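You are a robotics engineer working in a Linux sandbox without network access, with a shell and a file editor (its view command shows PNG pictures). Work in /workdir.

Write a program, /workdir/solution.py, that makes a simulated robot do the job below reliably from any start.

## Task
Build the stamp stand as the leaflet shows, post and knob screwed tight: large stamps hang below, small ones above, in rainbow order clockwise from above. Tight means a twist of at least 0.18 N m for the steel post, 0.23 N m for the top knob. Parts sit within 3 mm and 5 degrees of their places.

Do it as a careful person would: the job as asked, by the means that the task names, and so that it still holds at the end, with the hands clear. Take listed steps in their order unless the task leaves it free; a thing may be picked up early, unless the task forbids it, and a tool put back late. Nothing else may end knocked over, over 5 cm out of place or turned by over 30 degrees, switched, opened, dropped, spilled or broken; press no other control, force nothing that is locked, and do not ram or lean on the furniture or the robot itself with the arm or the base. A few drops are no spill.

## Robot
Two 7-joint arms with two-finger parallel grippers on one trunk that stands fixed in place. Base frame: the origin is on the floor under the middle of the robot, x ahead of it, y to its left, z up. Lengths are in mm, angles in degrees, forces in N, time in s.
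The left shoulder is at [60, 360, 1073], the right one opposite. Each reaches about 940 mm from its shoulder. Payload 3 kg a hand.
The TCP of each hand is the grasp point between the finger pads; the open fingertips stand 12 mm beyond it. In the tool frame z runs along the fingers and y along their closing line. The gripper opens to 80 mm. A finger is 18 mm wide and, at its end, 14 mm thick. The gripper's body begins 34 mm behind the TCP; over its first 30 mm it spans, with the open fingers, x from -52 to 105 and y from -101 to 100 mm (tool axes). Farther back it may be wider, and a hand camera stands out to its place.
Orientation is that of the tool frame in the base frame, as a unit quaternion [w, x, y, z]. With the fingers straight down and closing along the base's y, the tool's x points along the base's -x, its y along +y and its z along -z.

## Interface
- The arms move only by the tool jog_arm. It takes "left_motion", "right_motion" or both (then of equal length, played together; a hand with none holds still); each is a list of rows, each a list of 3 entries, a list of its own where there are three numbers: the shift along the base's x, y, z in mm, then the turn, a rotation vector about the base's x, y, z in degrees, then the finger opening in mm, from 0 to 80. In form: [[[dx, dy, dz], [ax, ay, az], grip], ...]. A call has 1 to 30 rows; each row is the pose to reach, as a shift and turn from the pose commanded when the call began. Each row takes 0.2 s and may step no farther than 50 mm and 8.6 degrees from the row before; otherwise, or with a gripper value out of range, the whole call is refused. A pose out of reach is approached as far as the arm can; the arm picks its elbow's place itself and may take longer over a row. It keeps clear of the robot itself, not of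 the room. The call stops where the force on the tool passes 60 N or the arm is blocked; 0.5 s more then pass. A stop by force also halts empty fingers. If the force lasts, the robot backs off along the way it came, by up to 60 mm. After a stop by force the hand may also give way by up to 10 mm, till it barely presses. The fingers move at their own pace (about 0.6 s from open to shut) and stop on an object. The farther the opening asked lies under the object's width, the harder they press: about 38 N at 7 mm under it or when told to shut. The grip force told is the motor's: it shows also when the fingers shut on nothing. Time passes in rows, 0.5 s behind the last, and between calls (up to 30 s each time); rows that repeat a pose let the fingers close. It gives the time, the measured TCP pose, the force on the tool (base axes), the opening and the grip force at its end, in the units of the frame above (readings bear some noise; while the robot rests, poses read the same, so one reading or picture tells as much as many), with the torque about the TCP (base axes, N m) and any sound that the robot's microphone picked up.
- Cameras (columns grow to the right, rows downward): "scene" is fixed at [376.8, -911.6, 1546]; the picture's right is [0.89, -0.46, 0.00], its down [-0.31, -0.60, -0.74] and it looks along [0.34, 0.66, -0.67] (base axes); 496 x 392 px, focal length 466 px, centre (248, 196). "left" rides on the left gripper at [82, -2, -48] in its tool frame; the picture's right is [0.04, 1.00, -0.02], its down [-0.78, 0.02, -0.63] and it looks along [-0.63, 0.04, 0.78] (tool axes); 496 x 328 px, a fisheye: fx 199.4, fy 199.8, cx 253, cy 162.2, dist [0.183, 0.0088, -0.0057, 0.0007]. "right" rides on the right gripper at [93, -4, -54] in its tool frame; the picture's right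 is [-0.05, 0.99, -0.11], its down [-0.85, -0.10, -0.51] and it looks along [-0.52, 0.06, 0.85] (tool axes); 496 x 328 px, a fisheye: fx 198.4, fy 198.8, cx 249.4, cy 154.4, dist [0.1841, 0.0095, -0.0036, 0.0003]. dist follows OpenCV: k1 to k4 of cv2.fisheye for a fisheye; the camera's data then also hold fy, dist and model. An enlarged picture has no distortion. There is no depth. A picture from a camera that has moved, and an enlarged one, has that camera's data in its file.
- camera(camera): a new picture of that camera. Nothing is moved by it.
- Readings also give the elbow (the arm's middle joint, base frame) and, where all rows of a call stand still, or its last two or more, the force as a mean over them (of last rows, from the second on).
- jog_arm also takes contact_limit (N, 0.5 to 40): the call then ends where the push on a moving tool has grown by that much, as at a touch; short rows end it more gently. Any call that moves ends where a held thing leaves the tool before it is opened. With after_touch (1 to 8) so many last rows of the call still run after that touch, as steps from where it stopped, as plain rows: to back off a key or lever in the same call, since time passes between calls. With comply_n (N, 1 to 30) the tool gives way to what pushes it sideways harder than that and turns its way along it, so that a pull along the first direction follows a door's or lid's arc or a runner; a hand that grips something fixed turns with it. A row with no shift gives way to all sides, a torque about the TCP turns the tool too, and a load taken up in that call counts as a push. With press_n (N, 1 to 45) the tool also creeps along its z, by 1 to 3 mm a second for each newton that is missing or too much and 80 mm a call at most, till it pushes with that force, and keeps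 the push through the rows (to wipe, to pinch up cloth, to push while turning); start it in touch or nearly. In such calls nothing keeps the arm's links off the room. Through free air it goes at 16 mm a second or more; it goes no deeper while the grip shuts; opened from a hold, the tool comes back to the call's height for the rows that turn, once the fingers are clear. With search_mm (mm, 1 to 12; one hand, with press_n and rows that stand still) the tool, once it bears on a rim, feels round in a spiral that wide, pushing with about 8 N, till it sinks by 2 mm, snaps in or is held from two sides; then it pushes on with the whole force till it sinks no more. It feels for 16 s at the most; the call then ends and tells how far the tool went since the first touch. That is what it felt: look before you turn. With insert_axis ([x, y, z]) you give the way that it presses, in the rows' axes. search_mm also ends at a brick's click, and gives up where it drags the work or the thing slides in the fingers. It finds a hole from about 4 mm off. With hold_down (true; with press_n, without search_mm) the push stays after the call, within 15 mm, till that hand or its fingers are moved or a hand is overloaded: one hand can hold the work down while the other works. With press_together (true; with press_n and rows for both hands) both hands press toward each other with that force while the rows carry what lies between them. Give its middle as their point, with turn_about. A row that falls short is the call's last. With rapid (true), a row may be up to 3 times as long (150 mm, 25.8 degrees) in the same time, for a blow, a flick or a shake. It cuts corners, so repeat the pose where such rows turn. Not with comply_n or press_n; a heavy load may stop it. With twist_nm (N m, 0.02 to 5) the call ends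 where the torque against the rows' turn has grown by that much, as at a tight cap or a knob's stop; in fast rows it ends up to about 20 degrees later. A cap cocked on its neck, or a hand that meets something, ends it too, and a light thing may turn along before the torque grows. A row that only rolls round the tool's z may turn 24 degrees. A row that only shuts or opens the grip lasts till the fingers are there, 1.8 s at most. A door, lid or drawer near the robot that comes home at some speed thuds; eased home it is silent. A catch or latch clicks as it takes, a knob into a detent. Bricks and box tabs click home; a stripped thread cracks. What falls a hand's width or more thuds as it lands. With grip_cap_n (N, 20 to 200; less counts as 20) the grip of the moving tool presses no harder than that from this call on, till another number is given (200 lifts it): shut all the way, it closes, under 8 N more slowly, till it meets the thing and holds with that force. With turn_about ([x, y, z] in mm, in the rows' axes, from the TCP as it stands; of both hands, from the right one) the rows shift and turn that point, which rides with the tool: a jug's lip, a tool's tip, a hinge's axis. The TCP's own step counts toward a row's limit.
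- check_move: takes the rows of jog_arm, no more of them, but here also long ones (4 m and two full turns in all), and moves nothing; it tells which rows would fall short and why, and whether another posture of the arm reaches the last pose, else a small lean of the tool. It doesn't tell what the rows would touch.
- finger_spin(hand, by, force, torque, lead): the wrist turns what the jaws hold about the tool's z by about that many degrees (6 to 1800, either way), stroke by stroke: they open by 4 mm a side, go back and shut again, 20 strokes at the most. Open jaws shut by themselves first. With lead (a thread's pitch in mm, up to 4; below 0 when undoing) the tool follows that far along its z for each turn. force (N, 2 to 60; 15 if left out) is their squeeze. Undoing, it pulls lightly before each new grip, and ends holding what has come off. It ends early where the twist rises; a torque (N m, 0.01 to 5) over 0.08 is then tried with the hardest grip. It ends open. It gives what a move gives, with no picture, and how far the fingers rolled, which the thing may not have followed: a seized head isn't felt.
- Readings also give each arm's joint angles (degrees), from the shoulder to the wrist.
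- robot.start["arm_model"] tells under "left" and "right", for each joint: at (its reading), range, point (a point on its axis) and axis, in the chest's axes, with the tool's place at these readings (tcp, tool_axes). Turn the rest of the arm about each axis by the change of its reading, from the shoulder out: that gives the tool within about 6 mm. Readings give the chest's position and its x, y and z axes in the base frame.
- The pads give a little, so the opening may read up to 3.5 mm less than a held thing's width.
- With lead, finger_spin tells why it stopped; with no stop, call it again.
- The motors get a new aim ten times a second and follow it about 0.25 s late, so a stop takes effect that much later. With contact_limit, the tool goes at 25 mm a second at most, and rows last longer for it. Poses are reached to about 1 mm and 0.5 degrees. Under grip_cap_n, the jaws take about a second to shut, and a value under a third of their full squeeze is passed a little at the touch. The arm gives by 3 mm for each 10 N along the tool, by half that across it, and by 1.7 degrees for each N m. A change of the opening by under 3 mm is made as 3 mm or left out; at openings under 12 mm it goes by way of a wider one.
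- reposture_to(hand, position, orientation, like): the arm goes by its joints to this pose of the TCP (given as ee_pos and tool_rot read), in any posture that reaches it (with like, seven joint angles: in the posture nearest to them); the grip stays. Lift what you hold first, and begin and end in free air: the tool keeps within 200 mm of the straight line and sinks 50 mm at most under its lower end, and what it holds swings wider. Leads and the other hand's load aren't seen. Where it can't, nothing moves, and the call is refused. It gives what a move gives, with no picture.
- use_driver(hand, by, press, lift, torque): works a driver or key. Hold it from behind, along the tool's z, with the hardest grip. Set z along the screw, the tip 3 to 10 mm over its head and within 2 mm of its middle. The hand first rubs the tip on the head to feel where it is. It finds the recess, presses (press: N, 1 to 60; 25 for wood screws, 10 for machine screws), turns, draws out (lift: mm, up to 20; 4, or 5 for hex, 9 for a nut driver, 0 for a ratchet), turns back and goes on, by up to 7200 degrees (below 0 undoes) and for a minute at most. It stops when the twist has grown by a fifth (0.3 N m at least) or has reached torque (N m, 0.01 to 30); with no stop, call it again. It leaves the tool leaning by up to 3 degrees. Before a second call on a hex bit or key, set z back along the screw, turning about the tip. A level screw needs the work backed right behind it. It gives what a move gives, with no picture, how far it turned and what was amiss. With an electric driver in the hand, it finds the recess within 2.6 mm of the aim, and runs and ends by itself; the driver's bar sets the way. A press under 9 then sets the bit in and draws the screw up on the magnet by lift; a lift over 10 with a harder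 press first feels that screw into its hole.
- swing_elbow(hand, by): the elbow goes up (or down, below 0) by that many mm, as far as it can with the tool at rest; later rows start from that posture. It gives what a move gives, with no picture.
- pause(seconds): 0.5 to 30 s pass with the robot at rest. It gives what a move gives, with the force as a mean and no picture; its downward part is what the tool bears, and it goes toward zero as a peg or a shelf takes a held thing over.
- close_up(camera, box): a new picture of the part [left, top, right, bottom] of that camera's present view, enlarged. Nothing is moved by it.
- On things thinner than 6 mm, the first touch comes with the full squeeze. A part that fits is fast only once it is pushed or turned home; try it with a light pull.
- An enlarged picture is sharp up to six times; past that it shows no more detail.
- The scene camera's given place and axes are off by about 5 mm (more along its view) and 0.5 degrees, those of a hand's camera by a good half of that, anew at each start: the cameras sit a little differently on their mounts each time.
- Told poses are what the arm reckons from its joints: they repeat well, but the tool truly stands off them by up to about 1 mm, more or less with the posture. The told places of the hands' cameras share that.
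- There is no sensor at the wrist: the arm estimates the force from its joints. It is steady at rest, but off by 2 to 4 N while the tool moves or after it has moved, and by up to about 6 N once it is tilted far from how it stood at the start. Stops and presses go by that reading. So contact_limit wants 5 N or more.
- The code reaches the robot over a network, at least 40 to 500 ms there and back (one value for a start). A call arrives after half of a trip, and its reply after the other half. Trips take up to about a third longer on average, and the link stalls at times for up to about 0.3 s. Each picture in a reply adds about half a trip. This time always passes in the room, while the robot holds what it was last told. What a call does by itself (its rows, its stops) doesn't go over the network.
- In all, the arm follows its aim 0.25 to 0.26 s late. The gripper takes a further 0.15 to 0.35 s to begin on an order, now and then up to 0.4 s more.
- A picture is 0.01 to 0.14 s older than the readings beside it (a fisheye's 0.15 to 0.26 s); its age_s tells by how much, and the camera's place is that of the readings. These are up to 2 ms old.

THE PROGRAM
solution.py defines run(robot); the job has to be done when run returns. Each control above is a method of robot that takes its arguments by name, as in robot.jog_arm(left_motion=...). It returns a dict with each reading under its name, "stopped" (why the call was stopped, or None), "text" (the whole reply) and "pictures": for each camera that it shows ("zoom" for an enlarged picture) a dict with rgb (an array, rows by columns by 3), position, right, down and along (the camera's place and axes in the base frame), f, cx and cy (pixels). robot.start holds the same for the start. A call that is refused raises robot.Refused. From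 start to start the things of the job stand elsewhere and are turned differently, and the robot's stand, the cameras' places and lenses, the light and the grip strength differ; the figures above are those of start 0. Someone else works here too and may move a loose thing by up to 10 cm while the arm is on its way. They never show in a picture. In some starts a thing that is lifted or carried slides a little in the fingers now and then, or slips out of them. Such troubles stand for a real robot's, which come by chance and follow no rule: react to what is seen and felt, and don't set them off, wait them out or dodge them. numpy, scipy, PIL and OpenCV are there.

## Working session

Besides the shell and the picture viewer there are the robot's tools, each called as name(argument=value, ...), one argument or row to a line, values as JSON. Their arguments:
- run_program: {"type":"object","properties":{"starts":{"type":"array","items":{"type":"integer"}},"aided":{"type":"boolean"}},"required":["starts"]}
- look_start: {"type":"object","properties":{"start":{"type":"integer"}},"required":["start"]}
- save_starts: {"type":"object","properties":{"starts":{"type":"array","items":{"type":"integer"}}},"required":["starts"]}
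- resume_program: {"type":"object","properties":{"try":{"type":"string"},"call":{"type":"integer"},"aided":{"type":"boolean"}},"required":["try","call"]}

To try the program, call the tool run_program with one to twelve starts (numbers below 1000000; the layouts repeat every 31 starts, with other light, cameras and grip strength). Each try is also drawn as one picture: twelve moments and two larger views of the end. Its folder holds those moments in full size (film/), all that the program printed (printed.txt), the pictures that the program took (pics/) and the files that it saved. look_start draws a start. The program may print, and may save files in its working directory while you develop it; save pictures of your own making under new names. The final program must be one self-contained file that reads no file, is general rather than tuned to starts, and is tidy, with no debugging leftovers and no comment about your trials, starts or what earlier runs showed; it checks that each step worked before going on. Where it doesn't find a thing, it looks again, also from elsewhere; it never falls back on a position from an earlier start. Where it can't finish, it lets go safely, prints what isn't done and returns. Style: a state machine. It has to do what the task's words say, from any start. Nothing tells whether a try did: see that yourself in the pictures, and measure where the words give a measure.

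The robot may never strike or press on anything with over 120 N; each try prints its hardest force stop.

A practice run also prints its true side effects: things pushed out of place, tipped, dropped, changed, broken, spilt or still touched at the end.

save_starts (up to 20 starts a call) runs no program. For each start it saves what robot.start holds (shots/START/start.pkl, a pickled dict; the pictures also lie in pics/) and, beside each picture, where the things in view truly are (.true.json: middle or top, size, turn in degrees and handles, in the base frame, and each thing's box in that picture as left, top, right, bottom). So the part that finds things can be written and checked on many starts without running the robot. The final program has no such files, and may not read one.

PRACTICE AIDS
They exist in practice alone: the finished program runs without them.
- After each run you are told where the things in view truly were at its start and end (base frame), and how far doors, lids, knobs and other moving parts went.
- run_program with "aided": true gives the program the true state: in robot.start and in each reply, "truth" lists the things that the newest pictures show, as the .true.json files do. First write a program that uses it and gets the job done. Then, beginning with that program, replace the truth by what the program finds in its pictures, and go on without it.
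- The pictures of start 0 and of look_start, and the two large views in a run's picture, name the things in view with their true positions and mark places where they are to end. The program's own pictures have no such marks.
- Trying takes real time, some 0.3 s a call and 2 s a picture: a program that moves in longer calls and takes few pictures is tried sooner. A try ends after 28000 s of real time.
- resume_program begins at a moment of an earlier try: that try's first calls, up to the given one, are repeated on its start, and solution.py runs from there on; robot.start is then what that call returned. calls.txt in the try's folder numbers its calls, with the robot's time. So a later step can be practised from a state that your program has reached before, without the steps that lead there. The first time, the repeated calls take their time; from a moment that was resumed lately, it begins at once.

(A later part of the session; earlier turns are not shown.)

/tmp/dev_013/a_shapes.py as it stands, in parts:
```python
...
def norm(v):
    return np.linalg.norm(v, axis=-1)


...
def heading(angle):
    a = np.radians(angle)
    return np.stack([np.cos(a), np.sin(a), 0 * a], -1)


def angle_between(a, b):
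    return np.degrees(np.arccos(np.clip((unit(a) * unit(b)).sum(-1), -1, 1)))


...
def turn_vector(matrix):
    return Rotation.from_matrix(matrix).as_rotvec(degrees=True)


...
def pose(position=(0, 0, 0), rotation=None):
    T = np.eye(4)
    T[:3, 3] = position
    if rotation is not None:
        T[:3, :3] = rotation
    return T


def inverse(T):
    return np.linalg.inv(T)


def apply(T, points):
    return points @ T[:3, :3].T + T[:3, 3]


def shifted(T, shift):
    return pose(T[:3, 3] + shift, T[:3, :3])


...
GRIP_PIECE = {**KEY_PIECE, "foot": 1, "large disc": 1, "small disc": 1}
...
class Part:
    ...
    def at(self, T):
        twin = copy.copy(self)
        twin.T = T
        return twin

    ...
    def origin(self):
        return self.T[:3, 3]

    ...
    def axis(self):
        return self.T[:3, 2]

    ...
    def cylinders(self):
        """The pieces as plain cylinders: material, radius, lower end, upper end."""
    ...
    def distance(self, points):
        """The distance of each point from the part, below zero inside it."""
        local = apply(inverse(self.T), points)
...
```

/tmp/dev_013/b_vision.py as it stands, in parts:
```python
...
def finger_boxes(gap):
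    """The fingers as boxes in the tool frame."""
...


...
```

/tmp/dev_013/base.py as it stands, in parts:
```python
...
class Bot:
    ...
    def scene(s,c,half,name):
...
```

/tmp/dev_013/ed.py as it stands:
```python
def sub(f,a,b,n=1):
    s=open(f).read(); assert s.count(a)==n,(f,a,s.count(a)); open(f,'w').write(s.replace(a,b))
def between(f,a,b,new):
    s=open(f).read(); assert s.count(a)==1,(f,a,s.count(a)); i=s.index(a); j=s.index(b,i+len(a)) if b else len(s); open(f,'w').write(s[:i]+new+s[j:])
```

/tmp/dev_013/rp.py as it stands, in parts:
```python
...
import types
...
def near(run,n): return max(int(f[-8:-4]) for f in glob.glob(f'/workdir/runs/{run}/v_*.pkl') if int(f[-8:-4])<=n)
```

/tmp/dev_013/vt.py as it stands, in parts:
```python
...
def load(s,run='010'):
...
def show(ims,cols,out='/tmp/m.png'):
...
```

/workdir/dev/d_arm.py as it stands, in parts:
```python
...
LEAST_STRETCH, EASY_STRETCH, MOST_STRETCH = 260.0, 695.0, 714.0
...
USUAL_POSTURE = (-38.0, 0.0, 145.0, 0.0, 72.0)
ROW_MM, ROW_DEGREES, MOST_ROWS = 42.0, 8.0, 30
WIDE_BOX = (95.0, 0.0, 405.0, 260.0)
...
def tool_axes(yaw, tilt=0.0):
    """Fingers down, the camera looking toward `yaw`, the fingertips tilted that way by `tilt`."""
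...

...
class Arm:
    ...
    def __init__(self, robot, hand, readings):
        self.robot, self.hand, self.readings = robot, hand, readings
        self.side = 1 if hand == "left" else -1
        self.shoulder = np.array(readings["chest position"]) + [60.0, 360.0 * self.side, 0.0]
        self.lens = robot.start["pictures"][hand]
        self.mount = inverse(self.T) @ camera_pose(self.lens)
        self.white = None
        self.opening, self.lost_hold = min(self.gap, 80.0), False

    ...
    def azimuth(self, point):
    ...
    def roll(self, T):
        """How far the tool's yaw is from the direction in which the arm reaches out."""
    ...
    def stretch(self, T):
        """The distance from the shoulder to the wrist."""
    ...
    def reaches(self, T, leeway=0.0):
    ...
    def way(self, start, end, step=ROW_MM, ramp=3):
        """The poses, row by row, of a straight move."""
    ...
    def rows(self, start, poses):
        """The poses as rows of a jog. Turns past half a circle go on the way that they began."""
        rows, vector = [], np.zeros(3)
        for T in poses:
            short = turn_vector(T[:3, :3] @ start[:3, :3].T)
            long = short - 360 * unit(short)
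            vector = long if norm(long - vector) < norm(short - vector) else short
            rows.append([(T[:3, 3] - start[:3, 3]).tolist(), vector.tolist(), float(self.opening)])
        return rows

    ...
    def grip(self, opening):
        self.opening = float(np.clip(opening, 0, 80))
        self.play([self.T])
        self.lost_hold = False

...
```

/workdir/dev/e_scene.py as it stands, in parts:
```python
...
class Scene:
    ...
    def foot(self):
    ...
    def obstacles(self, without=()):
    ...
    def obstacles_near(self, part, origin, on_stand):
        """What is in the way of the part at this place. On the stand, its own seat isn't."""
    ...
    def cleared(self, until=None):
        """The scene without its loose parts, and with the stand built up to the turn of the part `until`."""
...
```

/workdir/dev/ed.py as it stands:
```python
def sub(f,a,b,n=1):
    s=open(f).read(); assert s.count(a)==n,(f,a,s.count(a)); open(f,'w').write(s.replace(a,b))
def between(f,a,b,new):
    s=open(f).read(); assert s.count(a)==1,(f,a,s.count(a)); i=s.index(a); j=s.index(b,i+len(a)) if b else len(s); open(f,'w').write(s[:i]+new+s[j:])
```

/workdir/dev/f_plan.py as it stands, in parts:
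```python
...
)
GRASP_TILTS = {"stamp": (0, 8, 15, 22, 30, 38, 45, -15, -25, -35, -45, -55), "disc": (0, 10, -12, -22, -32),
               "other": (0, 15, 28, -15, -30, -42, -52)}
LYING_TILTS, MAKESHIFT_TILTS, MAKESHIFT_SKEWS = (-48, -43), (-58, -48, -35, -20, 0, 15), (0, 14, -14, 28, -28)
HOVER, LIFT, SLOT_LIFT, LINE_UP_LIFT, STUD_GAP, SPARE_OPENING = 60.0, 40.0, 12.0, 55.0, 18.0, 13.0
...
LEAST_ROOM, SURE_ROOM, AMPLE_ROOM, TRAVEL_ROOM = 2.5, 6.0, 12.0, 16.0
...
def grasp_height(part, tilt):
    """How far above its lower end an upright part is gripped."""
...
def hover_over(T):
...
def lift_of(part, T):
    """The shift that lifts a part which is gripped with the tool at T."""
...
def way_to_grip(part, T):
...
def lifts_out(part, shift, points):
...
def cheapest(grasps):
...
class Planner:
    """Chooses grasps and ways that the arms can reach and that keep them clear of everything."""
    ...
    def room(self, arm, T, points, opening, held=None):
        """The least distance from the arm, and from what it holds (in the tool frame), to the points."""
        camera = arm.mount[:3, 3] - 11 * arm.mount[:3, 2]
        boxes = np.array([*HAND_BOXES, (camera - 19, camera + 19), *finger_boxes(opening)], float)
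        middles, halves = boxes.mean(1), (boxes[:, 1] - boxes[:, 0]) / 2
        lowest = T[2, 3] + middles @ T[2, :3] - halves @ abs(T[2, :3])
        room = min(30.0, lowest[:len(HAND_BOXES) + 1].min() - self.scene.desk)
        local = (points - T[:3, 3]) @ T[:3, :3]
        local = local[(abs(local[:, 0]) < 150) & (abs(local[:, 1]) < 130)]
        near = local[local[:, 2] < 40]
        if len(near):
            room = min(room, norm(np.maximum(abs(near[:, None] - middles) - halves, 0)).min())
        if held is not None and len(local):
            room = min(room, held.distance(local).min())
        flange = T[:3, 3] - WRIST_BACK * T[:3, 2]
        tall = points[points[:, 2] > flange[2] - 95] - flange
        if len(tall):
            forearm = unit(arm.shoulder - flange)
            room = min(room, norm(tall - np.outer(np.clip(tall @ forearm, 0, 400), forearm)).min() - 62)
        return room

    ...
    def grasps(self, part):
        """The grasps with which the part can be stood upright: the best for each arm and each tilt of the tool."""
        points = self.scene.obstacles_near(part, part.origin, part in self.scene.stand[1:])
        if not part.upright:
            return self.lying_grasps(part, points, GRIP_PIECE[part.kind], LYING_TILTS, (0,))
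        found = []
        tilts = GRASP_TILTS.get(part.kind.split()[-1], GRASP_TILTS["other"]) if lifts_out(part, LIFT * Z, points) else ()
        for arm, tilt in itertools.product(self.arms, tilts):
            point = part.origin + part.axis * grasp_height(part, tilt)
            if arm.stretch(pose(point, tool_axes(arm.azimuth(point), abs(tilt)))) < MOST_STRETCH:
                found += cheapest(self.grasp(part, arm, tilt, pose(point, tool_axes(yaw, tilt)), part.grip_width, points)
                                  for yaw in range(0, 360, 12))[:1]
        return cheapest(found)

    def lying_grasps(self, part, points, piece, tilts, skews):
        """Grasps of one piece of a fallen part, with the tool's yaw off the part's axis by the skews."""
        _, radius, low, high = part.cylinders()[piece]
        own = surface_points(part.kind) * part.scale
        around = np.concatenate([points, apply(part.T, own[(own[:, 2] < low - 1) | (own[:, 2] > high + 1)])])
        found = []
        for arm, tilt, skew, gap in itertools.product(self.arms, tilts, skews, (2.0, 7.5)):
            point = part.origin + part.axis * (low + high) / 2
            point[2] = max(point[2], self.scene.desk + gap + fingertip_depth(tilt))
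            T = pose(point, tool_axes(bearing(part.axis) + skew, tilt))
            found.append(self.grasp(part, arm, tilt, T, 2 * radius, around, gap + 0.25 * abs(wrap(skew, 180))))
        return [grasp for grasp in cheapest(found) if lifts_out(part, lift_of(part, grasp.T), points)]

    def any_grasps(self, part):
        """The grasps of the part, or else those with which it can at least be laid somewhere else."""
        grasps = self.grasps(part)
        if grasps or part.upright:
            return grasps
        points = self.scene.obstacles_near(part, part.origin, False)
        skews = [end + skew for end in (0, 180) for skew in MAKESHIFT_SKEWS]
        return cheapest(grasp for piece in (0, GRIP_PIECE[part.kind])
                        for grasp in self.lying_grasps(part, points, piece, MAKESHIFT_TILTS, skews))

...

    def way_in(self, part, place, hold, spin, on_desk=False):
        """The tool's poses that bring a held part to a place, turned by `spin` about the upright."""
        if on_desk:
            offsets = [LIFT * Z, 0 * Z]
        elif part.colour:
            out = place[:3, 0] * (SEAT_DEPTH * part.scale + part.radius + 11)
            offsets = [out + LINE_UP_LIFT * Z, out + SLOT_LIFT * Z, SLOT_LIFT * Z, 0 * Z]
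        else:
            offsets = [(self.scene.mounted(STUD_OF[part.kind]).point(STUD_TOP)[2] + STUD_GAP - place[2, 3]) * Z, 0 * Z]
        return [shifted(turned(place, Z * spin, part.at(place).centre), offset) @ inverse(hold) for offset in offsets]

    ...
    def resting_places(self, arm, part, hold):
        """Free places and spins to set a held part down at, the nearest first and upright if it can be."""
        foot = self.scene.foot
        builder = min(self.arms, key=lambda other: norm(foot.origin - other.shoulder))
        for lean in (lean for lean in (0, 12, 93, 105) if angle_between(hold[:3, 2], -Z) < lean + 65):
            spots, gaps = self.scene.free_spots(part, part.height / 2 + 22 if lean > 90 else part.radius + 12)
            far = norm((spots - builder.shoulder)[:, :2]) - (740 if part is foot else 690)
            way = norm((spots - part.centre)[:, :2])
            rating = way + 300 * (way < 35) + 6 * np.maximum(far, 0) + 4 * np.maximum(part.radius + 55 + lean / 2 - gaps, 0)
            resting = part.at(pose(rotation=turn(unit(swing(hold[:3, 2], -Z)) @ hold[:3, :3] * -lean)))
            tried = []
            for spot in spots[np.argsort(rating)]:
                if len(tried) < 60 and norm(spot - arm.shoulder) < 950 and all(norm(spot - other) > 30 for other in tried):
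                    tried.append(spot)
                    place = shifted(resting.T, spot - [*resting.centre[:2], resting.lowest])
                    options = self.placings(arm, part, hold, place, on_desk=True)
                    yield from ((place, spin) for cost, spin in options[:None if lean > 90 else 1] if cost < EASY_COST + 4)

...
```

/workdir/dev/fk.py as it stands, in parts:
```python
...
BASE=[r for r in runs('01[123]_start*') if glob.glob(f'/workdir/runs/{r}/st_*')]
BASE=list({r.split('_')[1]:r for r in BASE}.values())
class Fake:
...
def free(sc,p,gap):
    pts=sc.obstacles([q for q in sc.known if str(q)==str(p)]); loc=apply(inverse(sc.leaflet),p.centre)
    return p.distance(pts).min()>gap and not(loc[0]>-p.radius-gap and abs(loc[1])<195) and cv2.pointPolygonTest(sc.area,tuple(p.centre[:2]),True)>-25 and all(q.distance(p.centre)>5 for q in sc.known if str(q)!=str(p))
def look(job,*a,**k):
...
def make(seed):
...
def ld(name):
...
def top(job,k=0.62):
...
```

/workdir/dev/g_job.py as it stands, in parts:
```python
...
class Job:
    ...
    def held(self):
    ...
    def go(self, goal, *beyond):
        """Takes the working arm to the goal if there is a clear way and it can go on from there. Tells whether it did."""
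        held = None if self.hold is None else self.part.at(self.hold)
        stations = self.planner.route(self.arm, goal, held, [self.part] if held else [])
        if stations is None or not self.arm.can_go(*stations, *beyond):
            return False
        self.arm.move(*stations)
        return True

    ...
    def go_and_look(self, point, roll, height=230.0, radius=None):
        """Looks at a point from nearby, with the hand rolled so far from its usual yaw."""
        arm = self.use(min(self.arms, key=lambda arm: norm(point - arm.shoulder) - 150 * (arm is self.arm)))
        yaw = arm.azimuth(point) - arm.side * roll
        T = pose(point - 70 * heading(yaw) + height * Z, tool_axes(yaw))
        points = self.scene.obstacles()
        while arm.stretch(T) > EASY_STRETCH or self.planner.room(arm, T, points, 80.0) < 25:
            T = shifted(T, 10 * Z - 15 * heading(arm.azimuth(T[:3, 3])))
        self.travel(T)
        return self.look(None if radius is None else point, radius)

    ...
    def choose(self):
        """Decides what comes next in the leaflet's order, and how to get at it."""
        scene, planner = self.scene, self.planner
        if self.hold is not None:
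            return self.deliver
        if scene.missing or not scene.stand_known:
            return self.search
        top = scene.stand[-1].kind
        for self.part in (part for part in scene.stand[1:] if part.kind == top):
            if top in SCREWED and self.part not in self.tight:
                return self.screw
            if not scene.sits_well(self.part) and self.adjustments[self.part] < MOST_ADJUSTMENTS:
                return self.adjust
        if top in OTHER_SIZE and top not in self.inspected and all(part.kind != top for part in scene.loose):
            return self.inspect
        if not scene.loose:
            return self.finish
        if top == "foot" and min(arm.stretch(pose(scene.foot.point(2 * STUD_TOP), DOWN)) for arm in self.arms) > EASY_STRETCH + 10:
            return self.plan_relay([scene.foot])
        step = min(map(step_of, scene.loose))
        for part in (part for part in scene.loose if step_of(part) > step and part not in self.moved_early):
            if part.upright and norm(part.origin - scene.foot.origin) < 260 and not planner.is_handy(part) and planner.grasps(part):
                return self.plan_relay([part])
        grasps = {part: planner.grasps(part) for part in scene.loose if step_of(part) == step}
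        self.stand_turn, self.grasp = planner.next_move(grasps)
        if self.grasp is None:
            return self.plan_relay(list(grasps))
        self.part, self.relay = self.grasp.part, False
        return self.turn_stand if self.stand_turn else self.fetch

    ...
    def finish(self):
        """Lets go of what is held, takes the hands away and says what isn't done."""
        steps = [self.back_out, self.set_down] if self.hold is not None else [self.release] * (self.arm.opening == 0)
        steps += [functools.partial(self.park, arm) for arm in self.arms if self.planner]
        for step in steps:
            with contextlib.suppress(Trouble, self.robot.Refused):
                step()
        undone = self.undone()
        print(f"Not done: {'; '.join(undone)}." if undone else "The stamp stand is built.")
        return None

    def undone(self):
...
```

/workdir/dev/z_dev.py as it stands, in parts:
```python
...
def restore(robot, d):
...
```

View /tmp/m.png

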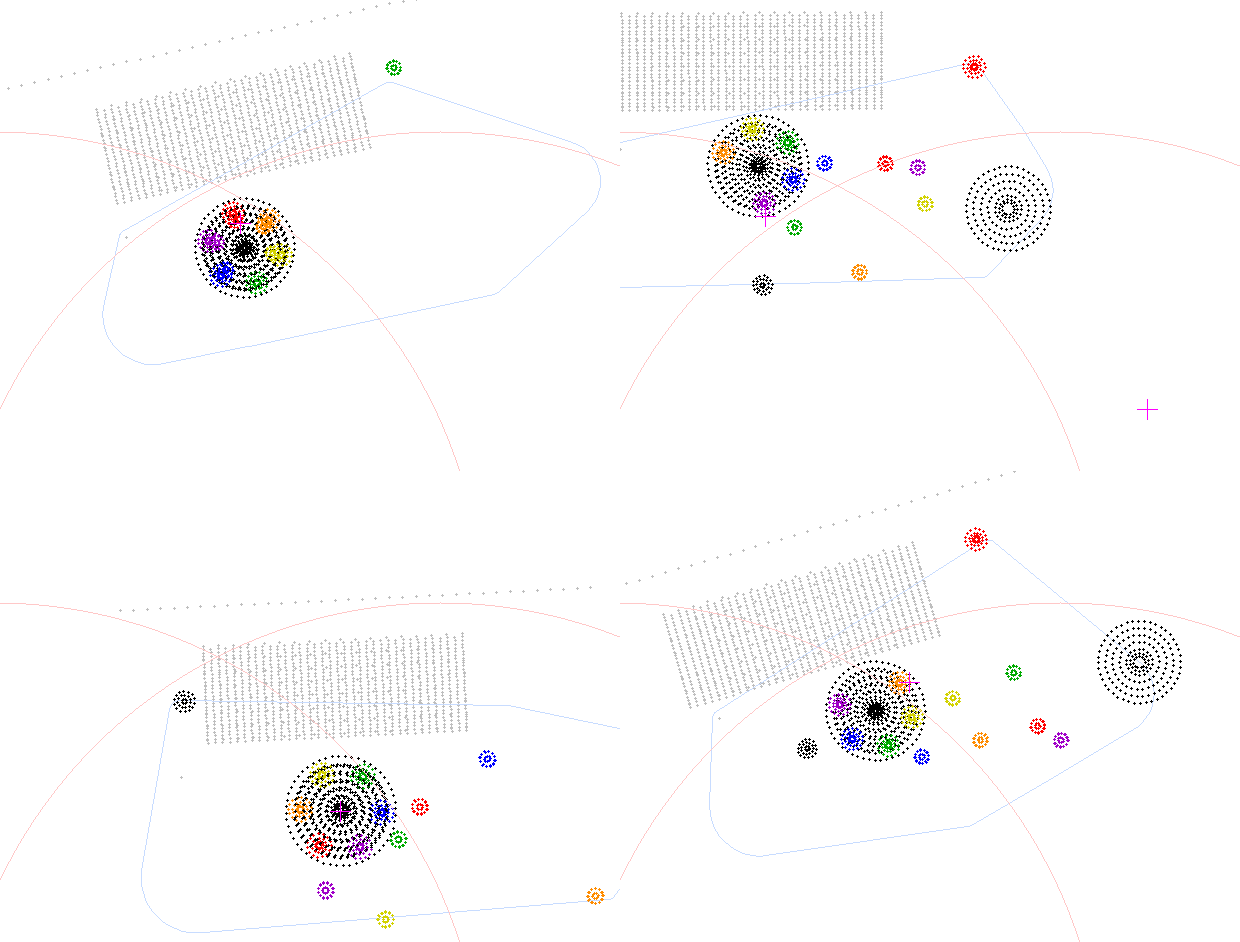

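```bash
cd /workdir/dev && export OMP_NUM_THREADS=1; cat > /tmp/v.py <<'E'
__name__='x'; exec(open('/workdir/dev/fk.py').read())
import json
for s in range(16):
    T={}
    for f in glob.glob(f'/workdir/shots/{s}/pics/*.true.json'):
        j=json.load(open(f)); 
        for t in (j if isinstance(j,list) else j.get('things')): T[t['name']]=t
    d=sorted((min(np.hypot(t['centre'][0]-60,t['centre'][1]-y) for y in(360,-360)),n) for n,t in T.items() if 'centre' in t)
    print(s,len(d),[(round(a),n[-12:]) for a,n in d[-2:]])
for run in BASE:
    for f in sorted(glob.glob(f'/workdir/runs/{run}/st_*')):
        d=pickle.load(open(f,'rb'))
        if d['scene']['area'] is not None: break
    job=restore(Fake(),d); sc=job.scene; L=lambda p:apply(inverse(sc.leaflet),p.origin)[:2].round()
    k=[p for p in sc.known if p.kind=='knob'][0]; far=max((p for p in sc.loose if p.colour),key=lambda p:L(p)[0])
    print(run,'knob',L(k),[round(g.cost) for g in job.planner.grasps(k)[:2]],'foot',L(sc.foot),'far',L(far),[(round(g.cost),g.tilt) for g in job.planner.grasps(far)[:4]])
E
python3 /tmp/v.py
```

```text
0 16 [(737, 'slotted disc'), (854, 'e blue stamp')]
1 16 [(714, 'orange stamp'), (743, ' green stamp')]
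2 16 [(777, 'll red stamp'), (817, 'purple stamp')]
3 16 [(685, 'slotted disc'), (707, ' green stamp')]
4 16 [(601, 'slotted disc'), (613, 'orange stamp')]
5 16 [(792, ' green stamp'), (838, 'yellow stamp')]
6 16 [(814, 'll red stamp'), (881, 'orange stamp')]
7 16 [(733, 'purple stamp'), (880, 'orange stamp')]
8 16 [(880, 'orange stamp'), (883, 'slotted disc')]
9 16 [(749, 'ge red stamp'), (790, 'orange stamp')]
10 16 [(838, 'purple stamp'), (895, 'orange stamp')]
11 16 [(827, ' green stamp'), (892, ' green stamp')]
12 16 [(669, 'purple stamp'), (698, 'slotted disc')]
13 16 [(708, 'steel post'), (744, 'purple stamp')]
14 16 [(791, 'orange stamp'), (873, ' green stamp')]
15 16 [(776, ' green stamp'), (828, 'll red stamp')]
011_start12 knob [ 39. 290.] [1, 2] foot [-119.   -6.] far [  30. -291.] [(1, 0), (1, 8), (1, 15), (1, 22)]
013_start3 knob [-156.  128.] [1, 1] foot [-96.  -8.] far [ -27. -353.] [(0, 0), (1, 8), (1, 15), (1, 22)]
013_start0 knob [-252.  -40.] [1, 1] foot [-119.   24.] far [  75. -258.] [(7, 45), (7, 38), (12, 30)]
013_start1 knob [ -67. -140.] [6] foot [-116.   14.] far [  48. -334.] [(0, 8), (1, 15), (1, 22), (2, 30)]
013_start10 knob [-187.   49.] [1, 1] foot [-96.  -9.] far [  50. -353.] [(9, 45), (10, 38), (13, -45), (13, -55)]
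013_start4 knob [ 50. 252.] [5] foot [-125.    0.] far [  13. -272.] [(0, 0), (1, 8), (1, 15), (1, -15)]
013_start5 knob [-50. 116.] [4, 6] foot [-181.   34.] far [   8. -295.] [(3, 38), (4, 30), (4, 22), (6, 15)]
013_start7 knob [-65.  30.] [1, 1] foot [-93. -76.] far [ 105. -322.] [(6, 45), (8, 38), (11, 30), (16, -45)]
013_start8 knob [-36. 128.] [3, 4] foot [-108.   10.] far [  48. -304.] [(9, 38), (10, 45), (18, 30)]
013_start14 knob [-194.   59.] [0, 1] foot [-87.  42.] far [ 132. -303.] [(16, 45), (18, 38)]
013_start2 knob [-61. 301.] [1, 2] foot [-117.   14.] far [  63. -259.] [(5, 38), (6, 45), (6, 30), (12, 15)]
```

```bash
cd /workdir/dev && export OMP_NUM_THREADS=1 OPENBLAS_NUM_THREADS=1; cat > /tmp/e.py <<'E'
exec(open('ed.py').read())
f='f_plan.py'
between(f,'''        found = []
        tilts = GRASP_TILTS''','''    def lying_grasps''','''        return cheapest(self.upright_grasps(part, points, 0.0))

    def upright_grasps(self, part, points, short):
        """Grasps of a standing part, with the fingers stopping `short` of its axis."""
        tilts = GRASP_TILTS.get(part.kind.split()[-1], GRASP_TILTS["other"]) if lifts_out(part, LIFT * Z, points) else ()
        for tilt, arm in itertools.product(tilts, self.arms):
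            point = part.origin + part.axis * grasp_height(part, tilt)
            if arm.stretch(pose(point, tool_axes(arm.azimuth(point), abs(tilt)))) < MOST_STRETCH + short:
                poses = (pose(point - np.copysign(short, tilt) * heading(yaw), tool_axes(yaw, tilt))
                         for yaw in arm.azimuth(point) + np.arange(0, 360, 12))
                yield from cheapest(self.grasp(part, arm, tilt, T, part.grip_width, points, short) for T in poses)[:1]

''')
between(f,'''        grasps = self.grasps(part)
        if grasps or''','''    def way_in(''','''        grasps, points = self.grasps(part), self.scene.obstacles_near(part, part.origin, False)
        if part.upright:
            return grasps or cheapest(grasp for short in (4.0, 7.5) for grasp in self.upright_grasps(part, points, short))
        skews = [end + skew for end in (0, 180) for skew in MAKESHIFT_SKEWS]
        return grasps or cheapest(grasp for piece in (0, GRIP_PIECE[part.kind])
                                  for grasp in self.lying_grasps(part, points, piece, MAKESHIFT_TILTS, skews))

    def is_handy(self, part):
        """Whether the part can be gripped as it lies, or where it stands when its turn has come."""
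        if part.kind == "foot" or not part.upright:
            return part.upright or bool(self.grasps(part))
        later = Planner(self.scene.cleared(part), self.arms, SURE_ROOM)
        return any(later.upright_grasps(part, later.scene.obstacles_near(part, part.origin, False), 0.0))

''')
sub(f,'''            room = min(room, norm(np.maximum(abs(near[:, None] - middles) - halves, 0)).min())''',
'''            room = min(room, np.sqrt((np.maximum(abs(near.T - middles[..., None]) - halves[..., None], 0) ** 2).sum(1).min()))''')
sub(f,'near = local[local[:, 2] < 40]','near = np.asfortranarray(local[local[:, 2] < 40])')
sub(f,'''"disc": (0, 10, -12, -22, -32),
               "other": (0, 15, 28, -15, -30, -42, -52)}''','''"disc": (0, 10, 20, -12, -22, -32, -42),
               "other": (0, 12, 24, 38, -15, -30, -42, -52)}''')
sub('a_shapes.py','return np.linalg.norm(v, axis=-1)','return np.sqrt(np.einsum("...i,...i", v, v))')
sub('g_job.py','not planner.is_handy(part) and planner.grasps(part):','not planner.is_handy(part) and planner.any_grasps(part):')
sub('fk.py',"return p.distance(pts).min()>gap and","return min(norm(p.centre-[60,y,1073]) for y in(360,-360))<945 and p.distance(sc.fixed).min()>1.6*gap and p.distance(pts).min()>gap and")
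E
python3 /tmp/e.py; (python3 fk.py 22 55 0 > /tmp/a.txt 2>&1 & python3 fk.py 55 88 0 > /tmp/b.txt 2>&1; wait); cat /tmp/a.txt /tmp/b.txt | grep -E "FAIL|!|repost|x[2-9]|Error|File" | cut -c1-200; tail -3 /tmp/a.txt
```

```text
Still running in the background as job /tmp/bash_jobs.1000/52683f8bda95 (pid 5886).
```

```bash
cat /tmp/bash_jobs.1000/52683f8bda95/stdout
```

```text
24 0 ok 15s turn x2
25 1 ok 18s relay knob x2, !right arm has no way to knob x11
26 10 ok 19s turn x3
27 4 ok 19s repost, turn, !right arm has no way to small purple stamp x4, relay Spurple, !left arm has no way to small red stamp x4, relay Sred
28 5 ok 14s relay knob x2, repost, relay Lred, !left arm has no way to knob x6, turn
30 8 ok 19s turn x2, !right arm has no way to knob x12, relay knob
33 12 ok 23s !right arm has no way to large purple stamp x5, relay Lpurple
37 10 ok 19s turn x2
38 4 ok 28s turn, !right arm has no way to small orange stamp x3, relay Sorange, !right arm has no way to small red stamp x3, relay Sred
39 5 ok 17s relay knob, repost, !right arm has no way to small red stamp x5, relay Sred x3
41 8 ok 17s relay knob, turn x2, repost, !right arm has no way to small blue stamp x2, relay Sblue
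42 14 FAIL 17s !right arm has no way to large green stamp x21, relay Lgreen x20
45 3 ok 24s turn x2
46 0 ok 20s turn, !right arm has no way to small red stamp x3, relay Sred
48 10 ok 18s relay knob x2, turn x2
49 4 ok 18s !left arm has no way to large yellow stamp x2, relay Lyellow, turn
50 5 ok 14s relay Sgreen, repost, relay knob, turn
52 8 ok 13s relay knob, turn x2
53 14 ok 17s turn x2
56 3 ok 25s relay Syellow, turn x2, repost
59 10 ok 17s relay knob, turn x3
60 4 ok 19s turn, !right arm has no way to small green stamp x6, relay Sgreen x6, !right arm has no way to small purple stamp x2, relay Spurple
61 5 ok 14s relay Sred, repost, relay knob, turn, !right arm has no way to small orange stamp, relay Sorange
63 8 ok 16s turn x2, relay Sdisc
64 14 ok 26s !right arm has no way to large green stamp x7, relay Lgreen x3, turn, !left arm has no way to knob x5, relay knob
66 12 ok 24s !right arm has no way to large orange stamp x2, !right arm has no way to large blue stamp x4, relay Lblue, turn
67 3 ok 23s turn, !left arm has no way to small green stamp x5, relay Sgreen
70 10 ok 22s relay knob, turn x3
71 4 ok 22s turn x2
72 5 ok 14s relay Sgreen, repost x2, relay knob, turn
74 8 FAIL 16s turn, !right arm has no way to knob x21, relay knob x9
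76 2 ok 17s turn x2
80 1 ok 19s turn, !right arm has no way to small yellow stamp x2, relay Syellow
81 10 ok 21s turn x2
82 4 ok 17s !right arm has no way to small purple stamp x4, relay Spurple
83 5 ok 14s relay Syellow x2, repost, turn x2, !right arm has no way to small yellow stamp x2
52 8 ok 13s relay knob, turn x2
53 14 ok 17s turn x2
54 2 ok 20s turn
```

```bash
cd /workdir/dev && export OMP_NUM_THREADS=1 OPENBLAS_NUM_THREADS=1; cat > why.py <<'E'
"""why.py pdrop seeds... : first failing route of each seed"""
__name__='x'; exec(open('/workdir/dev/fk.py').read())
PD=float(sys.argv[1]); _r=Planner.route
class Stop(Exception): pass
def route(pl,arm,goal,held=None,without=()):
    r=_r(pl,arm,goal,held,without)
    if r is None:
        pts=pl.scene.obstacles(without); L=lambda T:(T[:3,3]-pl.scene.foot.origin).round()
        d=lambda T:'%s lean %s roll %.0f st %.0f room %.0f/%.0f'%(L(T),(np.degrees(np.arcsin(T[:2,2]))).round(),arm.roll(T),arm.stretch(T),pl.room(arm,T,pts,arm.gap,held),pl.room(arm,T,pts,arm.gap))
        print(seed,job.robot.state,job.part,arm.hand,'foot',pl.scene.foot.origin[:2].round())
        for T in (arm.T,goal): print('  ',d(T),'up',[(round(pl.room(arm,U,pts,arm.gap,held))) for z in(20,40,80,120,180) for U in [shifted(T,Z*z)]])
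        raise Stop
    return r
Planner.route=route
for seed in map(int,sys.argv[2:]):
    job=make(seed)
    try: job.run()
    except Stop: pass
E
(python3 why.py 0 27 33 42 74 25 > /tmp/a.txt 2>&1 & python3 why.py 0 46 30 49 67 50 56 > /tmp/b.txt 2>&1; wait); cat /tmp/a.txt /tmp/b.txt | sed 's/\. / /g;s/  */ /g'
```

```text
27 hang large red stamp right foot [ 512 -200.]
 [ 175 -261 109.] lean [-5 14.] roll -60 st 576 room 13/13 up [18, 14, 15, 23, 30]
 [103 -58 161.] lean [-14 -5.] roll 10 st 535 room 11/30 up [25, 30, 30, 30, 30]
33 hang large purple stamp right foot [ 557 -167.]
 [-100 -4 105.] lean [22 1.] roll -24 st 292 room 12/18 up [4, 3, 30, 30, 30]
 [ -33 -103 153.] lean [ 8 20.] roll 57 st 349 room 13/30 up [29, 30, 30, 30, 30]
42 hang large green stamp right foot [636 -44.]
 [ 318 -287 106.] lean [40 18.] roll 24 st 704 room 10/10 up [9, 7, 6, 22, 30]
 [ 72 -82 155.] lean [21 38.] roll 40 st 510 room 13/30 up [29, 30, 30, 30, 30]
74 mount knob right foot [ 724 -109.]
 [ 16 162 63.] lean [-0 -0.] roll 12 st 710 room 4/4 up [4, 19, 21, 30, 30]
 [ -0 -0 253.] lean [0 0.] roll 4 st 636 room 18/30 up [30, 30, 30, 30, 30]
25 mount knob right foot [ 609 -167.]
 [ -9 -121 63.] lean [-24 32.] roll -60 st 553 room 7/7 up [2, 10, 23, 19, 30]
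 [ -0 -0 257.] lean [-39 14.] roll -40 st 633 room 18/29 up [30, 30, 30, 30, 30]
46 hang small red stamp right foot [660 -45.]
 [ 38 -117 103.] lean [-3 7.] roll 96 st 584 room 11/11 up [9, 21, 30, 30, 30]
 [ 20 -87 244.] lean [-2 8.] roll 84 st 584 room 13/30 up [30, 30, 30, 30, 30]
30 mount knob right foot [ 724 -109.]
 [ 3 175 63.] lean [-0 0.] roll 12 st 705 room 10/10 up [10, 22, 25, 30, 30]
 [ -0 -0 253.] lean [0 0.] roll 2 st 636 room 18/30 up [30, 30, 30, 30, 30]
49 hang large yellow stamp left foot [ 512 -200.]
 [ 71 93 109.] lean [-13 -7.] roll 72 st 632 room 14/14 up [13, 10, 30, 30, 30]
 [-116 -25 161.] lean [ 9 12.] roll -65 st 614 room 12/30 up [25, 30, 30, 30, 30]
67 hang small green stamp left foot [ 625 -115.]
 [-118 -52 109.] lean [15 -0.] roll 48 st 570 room 16/16 up [11, 15, 30, 30, 30]
 [-53 82 265.] lean [ 5 -14.] roll -32 st 530 room 11/30 up [25, 30, 30, 30, 30]
The stamp stand is built.
56 hang small purple stamp left foot [ 625 -115.]
 [-107 -134 109.] lean [15 -1.] roll 48 st 641 room 18/18 up [14, 18, 30, 30, 30]
 [-21 96 265.] lean [ 2 -15.] roll -47 st 556 room 12/30 up [25, 30, 30, 30, 30]
```

```bash
cd /workdir/dev && export OMP_NUM_THREADS=1 OPENBLAS_NUM_THREADS=1; cat > /tmp/e.py <<'E'
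exec(open('ed.py').read())
f='f_plan.py'
between(f,'    def route(',None,'''    def route(self, arm, goal, held=None):
        """The stations of a clear way to the goal, as low over the desk as there is one; None if there is none."""
        points, start = self.scene.obstacles(), arm.T

        def room_at(T):
            over_desk = np.inf if held is None else held.at(T @ held.T).lowest - self.scene.desk
            return min(over_desk, self.room(arm, T, points, max(arm.gap, arm.opening), held))

        ends = [(T, room_at(T) - 1) for T in (start, goal)]

        def lack(*stations):
            """The share of the wanted room that is missing on the way. Less is wanted near a cramped end."""
            worst = 0.0
            for T in (T for a, b in zip(stations, stations[1:]) for T in arm.way(a, b, step=15.0, ramp=1)):
                wanted = min(TRAVEL_ROOM, *(room + 0.15 * max(0.0, norm(T[:3, 3] - end[:3, 3]) - 40
                                            + 2 * norm(turn_vector(T[:3, :3].T @ end[:3, :3]))) for end, room in ends))
                worst = max(worst, (wanted - room_at(T)) / max(wanted, 1.0))
                if worst > 0.6 or not arm.reaches(T, 8.0):
                    return np.inf
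            return worst

        def raised(T, height, back=0.0):
            T = shifted(T, Z * (height - T[2, 3]))
            return shifted(T, -heading(arm.azimuth(T[:3, 3])) * max(back, 1.1 * (arm.stretch(T) - EASY_STRETCH)))

        def step_aside(T):
            steps = [T, hover_over(T)] + [shifted(T, 30 * heading(a) + 20 * Z) for a in range(0, 360, 45)]
            best = min(steps, key=lambda step: lack(T, step, raised(step, step[2, 3] + 120)))
            return [] if best is T else [best]

        if lack(start, goal) == 0:
            return [goal]
        leaving, coming = [start, *step_aside(start)], [*step_aside(goal), goal]
        best = lack(start, goal), [goal]
        for rise, back in itertools.product(range(0, 330, 30), (0.0, 70.0)):
            height = max(leaving[-1][2, 3], coming[0][2, 3]) + rise
            stations = [*leaving[1:], raised(leaving[-1], height, back), raised(coming[0], height, back), *coming]
            best = min(best, (lack(start, *stations), stations), key=lambda option: round(option[0], 1))
            if best[0] < 0.05:
                break
        return best[1] if np.isfinite(best[0]) else None
''')
sub('g_job.py','''        held = None if self.hold is None else self.part.at(self.hold)
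        stations = self.planner.route(self.arm, goal, held, [self.part] if held else [])
''','''        stations = self.planner.route(self.arm, goal, None if self.hold is None else self.part.at(self.hold))
''')
sub('why.py',',held=None,without=()):\n    r=_r(pl,arm,goal,held,without)',',held=None):\n    r=_r(pl,arm,goal,held)'); sub('why.py','obstacles(without)','obstacles()')
E
python3 /tmp/e.py; cat > fks <<'E'
#!/bin/bash
# fks first count pdrop
export OMP_NUM_THREADS=1 OPENBLAS_NUM_THREADS=1; cd /workdir/dev; m=$(($1+$2/2))
python3 fk.py $1 $m $3 > /tmp/a.txt 2>&1 & python3 fk.py $m $(($1+$2)) $3 > /tmp/b.txt 2>&1; wait
cat /tmp/a.txt /tmp/b.txt | sed -E "s/, ![a-z]* arm didn't arrive \(held thing left tool\)( x[0-9]*)?//g" | grep -E 'FAIL|!|repost|[^n] x[3-9]|x[0-9][0-9]|Error|File' | cut -c1-230; echo "ok: $(cat /tmp/a.txt /tmp/b.txt | grep -c ' ok ') of $2"
E
chmod +x fks; timeout 570 ./fks 24 52 0
```

```text
28 5 ok 16s relay knob, repost, relay Lred, turn
39 5 ok 16s relay knob, repost
50 5 ok 17s relay Sgreen, repost, relay knob, turn
61 5 ok 17s relay Sred, repost, relay knob, turn
72 5 ok 18s relay Sgreen, repost, relay knob, turn
ok: 52 of 52
```

```bash
cd /workdir/dev && sed -i 's/|repost|/|repost x|/' fks && timeout 570 ./fks 100 22 0.25
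```

```text
100 3 FAIL 24s turn x2, DROP Sorange, DROP Sgreen, relay Sgreen, !small orange stamp can't be gripped x18
102 1 FAIL 26s DROP Lpurple x3, relay Lpurple x3, DROP Sblue, DROP Sorange, relay Sorange, !small blue stamp can't be gripped x18
105 5 FAIL 15s relay Lyellow, repost, relay knob, DROP post x3, relay post, DROP Lred, DROP Lorange, DROP Lyellow, relay Lred, relay Spurple, relay Lorange, !large yellow stamp can't be gripped x18
107 8 FAIL 24s relay Lgreen x4, DROP post, relay post, DROP Lorange, DROP Lgreen x3, DROP Lred, turn, DROP Lyellow, relay Lyellow, relay Lred, relay Spurple, DROP Spurple, !large orange stamp can't be gripped x15
108 14 FAIL 67s DROP Lorange, turn, DROP knob, relay knob x20, !there is no place to set knob down x20
109 2 ok 27s DROP Lpurple x3, DROP Lblue, DROP Lyellow, turn, relay Lpurple, relay Lblue, relay Syellow, relay Sgreen, relay Lyellow, DROP knob, relay knob, DROP Sred x2, DROP Sorange x2, relay Sred, relay Sorange x3
113 1 ok 23s relay knob, DROP Lgreen x4, turn, relay Lgreen x2, repost, !right arm has no way to large green stamp, relay Syellow x2, DROP Syellow, relay Sred, relay Sblue
114 10 ok 26s DROP Lyellow x4, turn x2, DROP Lred, relay Lred, relay Lyellow x4, DROP Sorange, DROP Sgreen x3, relay Sgreen x2
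117 7 FAIL 33s relay knob, DROP Lred, DROP Lyellow x2, turn x2, relay Lred, relay Sred, relay Lyellow x2, DROP Syellow x2, DROP Sorange, DROP Sblue, relay Syellow, !small blue stamp can't be gripped x17
118 8 FAIL 22s relay knob, DROP knob, DROP Lyellow, DROP Lgreen, DROP Lorange, turn x3, DROP Lblue, relay Lyellow, relay Lgreen, relay Sorange, relay Lorange, relay Syellow, DROP Syellow, relay Lblue, !knob can't be gripped x20
119 14 FAIL 26s turn x3, DROP knob, relay knob, DROP Sred, DROP Spurple x2, DROP Syellow, relay Syellow, relay Spurple, !small purple stamp can't be gripped x19
120 2 ok 22s DROP Lblue x3, turn x2, relay Lblue x2, DROP Sgreen, relay Sgreen
121 12 FAIL 20s DROP Lyellow, turn, !large yellow stamp can't be gripped x20
ok: 13 of 22
```

```bash
cd /workdir/dev && cat > tops.py <<'E'
__name__='x'; exec(open('/workdir/dev/fk.py').read())
ims=[]
for s in sys.argv[1:]:
    job=ld(sorted(glob.glob(f'/tmp/fk_{s}_*'))[-1][8:-4]); im=top(job,0.42); cv2.putText(im,s,(5,20),0,0.6,(0,0,0)); ims.append(im[:290])
show(ims,3)
E
python3 tops.py 100 102 105 107 108 117 118 119 121
```

```text
(no output)
```

View /tmp/m.png

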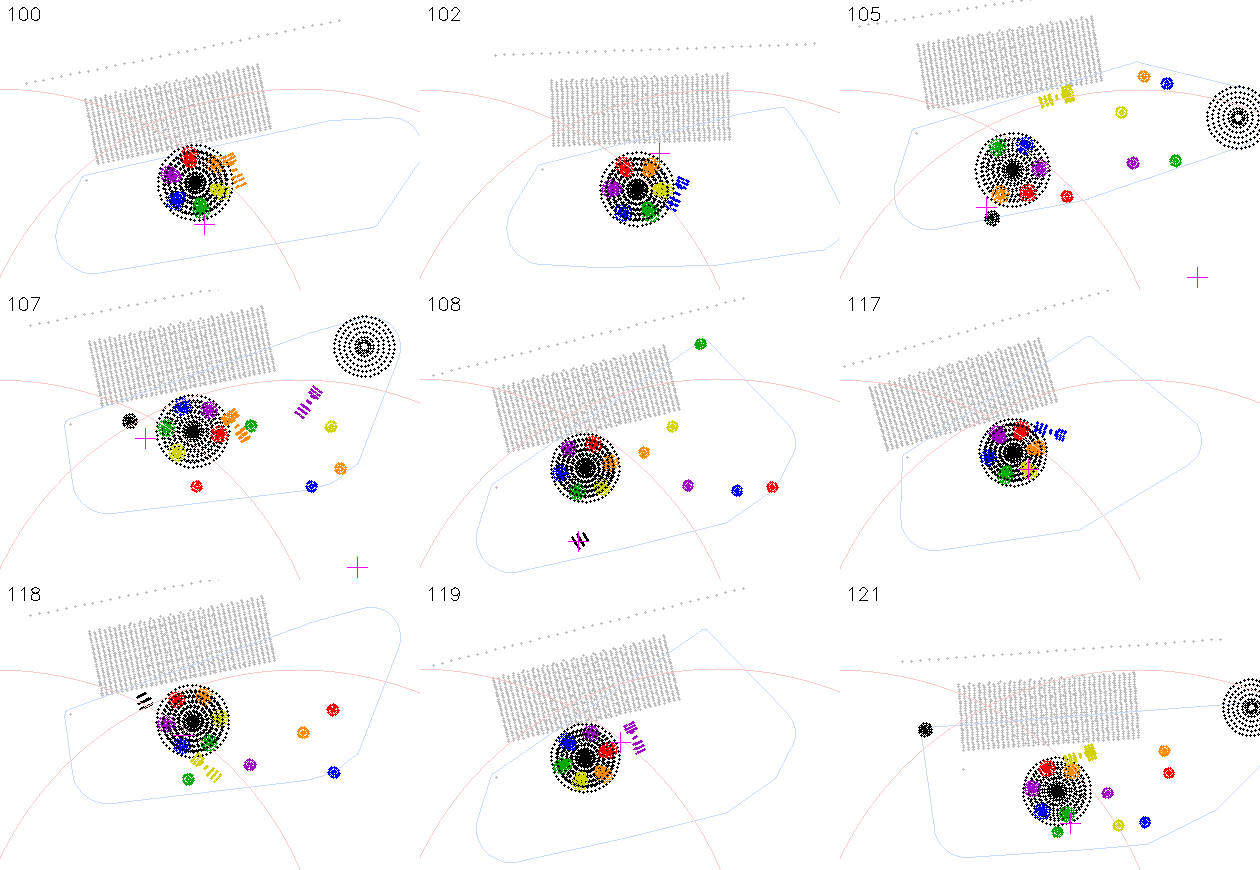

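```bash
cd /workdir/dev && export OMP_NUM_THREADS=1 OPENBLAS_NUM_THREADS=1; cat > /tmp/e.py <<'E'
exec(open('ed.py').read())
f='f_plan.py'
sub(f,'''        """Grasps of one piece of a fallen part, with the tool's yaw off the part's axis by the skews."""
        _, radius, low, high = part.cylinders()[piece]
''','''        """Grasps of one piece of a fallen part, or of its two ends, with the tool's yaw off its axis by the skews."""
        _, radius, low, high = (None, part.height / 2, 0.0, part.height) if piece is None else part.cylinders()[piece]
''')
sub(f,'''        return grasps or cheapest(grasp for piece in (0, GRIP_PIECE[part.kind])
                                  for grasp in self.lying_grasps(part, points, piece, MAKESHIFT_TILTS, skews))''','''        ways = [(0, skews), (GRIP_PIECE[part.kind], skews)] + [(None, (90, -90))] * (part.height < FULL_OPENING - 2)
        return grasps or cheapest(grasp for piece, skews in ways for grasp in self.lying_grasps(part, points, piece, MAKESHIFT_TILTS, skews))''')
sub(f,'*finger_boxes(opening)]','*finger_boxes(min(opening, FULL_OPENING))]')
f='d_arm.py'
sub(f,'ROW_MM, ROW_DEGREES, MOST_ROWS = 42.0, 8.0, 30','ROW_MM, ROW_DEGREES, MOST_ROWS, FULL_OPENING = 42.0, 8.0, 30, 80.0')
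sub(f,'min(self.gap, 80.0), False','self.gap, False')
sub(f,'float(self.opening)])','float(min(self.opening, FULL_OPENING))])')
sub(f,'self.opening = float(np.clip(opening, 0, 80))','self.opening = opening')
sub('g_job.py','points, 80.0) < 25','points, FULL_OPENING) < 25')
E
python3 /tmp/e.py; cat > again.py <<'E'
__name__='x'; exec(open('/workdir/dev/fk.py').read())
for s in sys.argv[1:]:
    job=ld(sorted(glob.glob(f'/tmp/fk_{s}_*'))[-1][8:-4]) if s.isdigit() else None
    if job is None:
        import shutil; shutil.copy('/workdir/runs/'+s,'/tmp/fk_r_1.pkl'); job=ld('r_1')
    job.robot.width=job.arm.gap
    with contextlib.redirect_stdout(None): job.run()
    print(s,'FAIL' if job.undone() else 'ok',', '.join(k+(f' x{n}' if n>1 else '') for k,n in collections.Counter(job.robot.ev).items()),flush=True)
E
python3 again.py 100 102 105 107 108 013_start4/st_0295.pkl > /tmp/a.txt 2>&1 & python3 again.py 117 118 119 121 013_start7/st_0495.pkl; wait; cat /tmp/a.txt; python3 - <<'E'
__name__='x'; exec(open('/workdir/dev/fk.py').read())
job=ld(sorted(glob.glob(f'/tmp/fk_108_*'))[-1][8:-4]); print(job.hold, angle_between(job.hold[:3,2],-Z))
E
```

```text
Traceback (most recent call last):
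  File "/workdir/dev/again.py", line 7, in <module>
    with contextlib.redirect_stdout(None): job.run()
                                           ~~~~~~~^^
  File "g_job", line 40, in run
  File "<string>", line 54, in new
  File "g_job", line 314, in choose
  File "g_job", line 319, in plan_relay
  File "f_plan", line 203, in clearing_move
  File "f_plan", line 55, in cheapest
  File "f_plan", line 55, in <genexpr>
  File "f_plan", line 203, in <genexpr>
  File "f_plan", line 140, in any_grasps
TypeError: can't multiply sequence by non-int of type 'numpy.bool'
[[-0.74 -0.   -0.67 12.89]
 [-0.    1.   -0.    0.  ]
 [ 0.67  0.   -0.74 16.71]
 [ 0.    0.    0.    1.  ]] 42.000000002718636Traceback (most recent call last):
  File "/workdir/dev/again.py", line 7, in <module>
    with contextlib.redirect_stdout(None): job.run()
                                           ~~~~~~~^^
  File "g_job", line 40, in run
  File "<string>", line 54, in new
  File "g_job", line 314, in choose
  File "g_job", line 319, in plan_relay
  File "f_plan", line 203, in clearing_move
  File "f_plan", line 55, in cheapest
  File "f_plan", line 55, in <genexpr>
  File "f_plan", line 203, in <genexpr>
  File "f_plan", line 140, in any_grasps
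TypeError: can't multiply sequence by non-int of type 'numpy.bool'
```

```bash
cd /workdir/dev && export OMP_NUM_THREADS=1 OPENBLAS_NUM_THREADS=1; cat > /tmp/e.py <<'E'
exec(open('ed.py').read())
f='f_plan.py'
sub(f,'* (part.height < FULL_OPENING - 2)','* bool(part.height < FULL_OPENING - 2)')
sub(f,'(0, 12, 93, 105)','(0, 12, 20, 90, 97, 108)')
sub(f,'lean > 90','lean > 45',2)
E
python3 /tmp/e.py; python3 again.py 100 102 105 107 108 013_start4/st_0295.pkl > /tmp/a.txt 2>&1 & python3 again.py 117 118 119 121 013_start7/st_0495.pkl 2>&1 | tail -5; wait; tail -6 /tmp/a.txt
```

```text
                                           ~~~~~~~^^
  File "g_job", line 40, in run
  File "<string>", line 54, in new
  File "g_job", line 538, in finish
TypeError: can't multiply sequence by non-int of type 'numpy.bool'
    with contextlib.redirect_stdout(None): job.run()
                                           ~~~~~~~^^
  File "g_job", line 40, in run
  File "<string>", line 54, in new
  File "g_job", line 538, in finish
TypeError: can't multiply sequence by non-int of type 'numpy.bool'
```

```bash
cd /workdir/dev && export OMP_NUM_THREADS=1 OPENBLAS_NUM_THREADS=1; cat > /tmp/e.py <<'E'
exec(open('ed.py').read())
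sub('g_job.py','[self.release] * (self.arm.opening == 0)','[self.release] if self.arm.opening == 0 else []')
E
python3 /tmp/e.py; grep -n "\] \* (" [a-g]_*.py | cut -c1-150; python3 again.py 100 102 105 107 108 013_start4/st_0295.pkl > /tmp/a.txt 2>&1 & python3 again.py 117 118 119 121 013_start7/st_0495.pkl 2>&1 | tail -5; wait; tail -6 /tmp/a.txt
```

```text
c_find.py:64:        tilts += [turn(Y * 180)] * (part.kind == "knob")
c_find.py:68:        key = R[:, 2] * (low + high) / 2
c_find.py:102:        height = round(T[2, 3] + T[2, 2] * (low + high) / 2)
c_find.py:151:    levels = [desk + POST_BLOCK * part.scale] * (part.kind == "post" and not fallen) + [desk]
c_find.py:201:    spin = [pivot((view.tool @ hold)[:3, 2])] * ("disc" in part.kind)
f_plan.py:155:            out = place[:3, 0] * (SEAT_DEPTH * part.scale + part.radius + 11)
g_job.py:271:        outlooks = [(last_seen[:2], roll) for roll in (0, 80, -70, 160)] * (scene.area is not None)
117 FAIL !small blue stamp can't be gripped x20
118 FAIL !knob can't be gripped x20
119 FAIL !small purple stamp can't be gripped x20
121 FAIL !large yellow stamp can't be gripped x20
013_start7/st_0495.pkl ok repost
100 FAIL !small orange stamp can't be gripped x20
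102 FAIL !small blue stamp can't be gripped x20
105 FAIL relay Lyellow x21, !there is no place to set large yellow stamp down x21
107 FAIL !large orange stamp can't be gripped x20
108 ok relay knob, relay Sgreen
013_start4/st_0295.pkl FAIL relay Sblue, !large orange stamp can't be gripped x21
```

```bash
cd /workdir/dev && export OMP_NUM_THREADS=1; cp ../runs/013_start4/st_0295.pkl /tmp/fk_4_9.pkl; python3 - <<'E'
__name__='x'; exec(open('/workdir/dev/fk.py').read())
for s in (100,102,107,117,118,119,121,4):
    job=ld(sorted(glob.glob(f'/tmp/fk_{s}_*'))[-1][8:-4]); sc=job.scene
    p=min((p for p in sc.loose if not p.upright),key=step_of); pl=Planner(sc.cleared(),job.arms); R=[]
    old=pl.grasp
    def g(part,arm,tilt,T,width,points,extra=0):
        W=way_to_grip(part,T); R.append((round(min(pl.room(arm,U,points,width+13) for U in W),1),all(arm.reaches(U) for U in W),lifts_out(part,lift_of(part,T),sc.cleared().obstacles()),tilt,round(width),round(arm.stretch(T)),round(arm.roll(T)))); return old(part,arm,tilt,T,width,points,extra)
    pl.grasp=g; pl.any_grasps(p); print(s,p,round(p.height),[tuple(map(int,r)) for r in sorted(R,reverse=True)[:4] if r[0]>0])
job=ld(sorted(glob.glob(f'/tmp/fk_105_*'))[-1][8:-4]); print(job.hold)
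E
```

```text
100 small orange stamp 76 [(3, 0, 1, -48, 24, 775, -83), (3, 0, 1, -48, 24, 442, 218), (0, 0, 1, -48, 24, 774, -83), (0, 0, 1, -48, 24, 440, 218)]
102 small blue stamp 75 []
107 large orange stamp 74 [(10, 0, 1, -48, 23, 826, -88), (10, 0, 1, -48, 23, 790, -102), (10, 0, 1, -48, 23, 790, -102), (10, 0, 1, -48, 23, 516, 219)]
117 small blue stamp 68 [(13, 0, 1, -35, 23, 818, -69), (12, 0, 1, -35, 23, 817, -69), (11, 0, 1, -35, 23, 554, -124), (10, 0, 1, -48, 23, 875, -55)]
118 knob 30 []
119 small purple stamp 69 [(9, 0, 1, -48, 21, 755, -87), (9, 0, 1, -48, 21, 479, 215), (8, 0, 1, -35, 21, 741, -87), (8, 0, 1, -35, 21, 486, 215)]
121 large yellow stamp 69 []
4 large orange stamp 76 []
None
```

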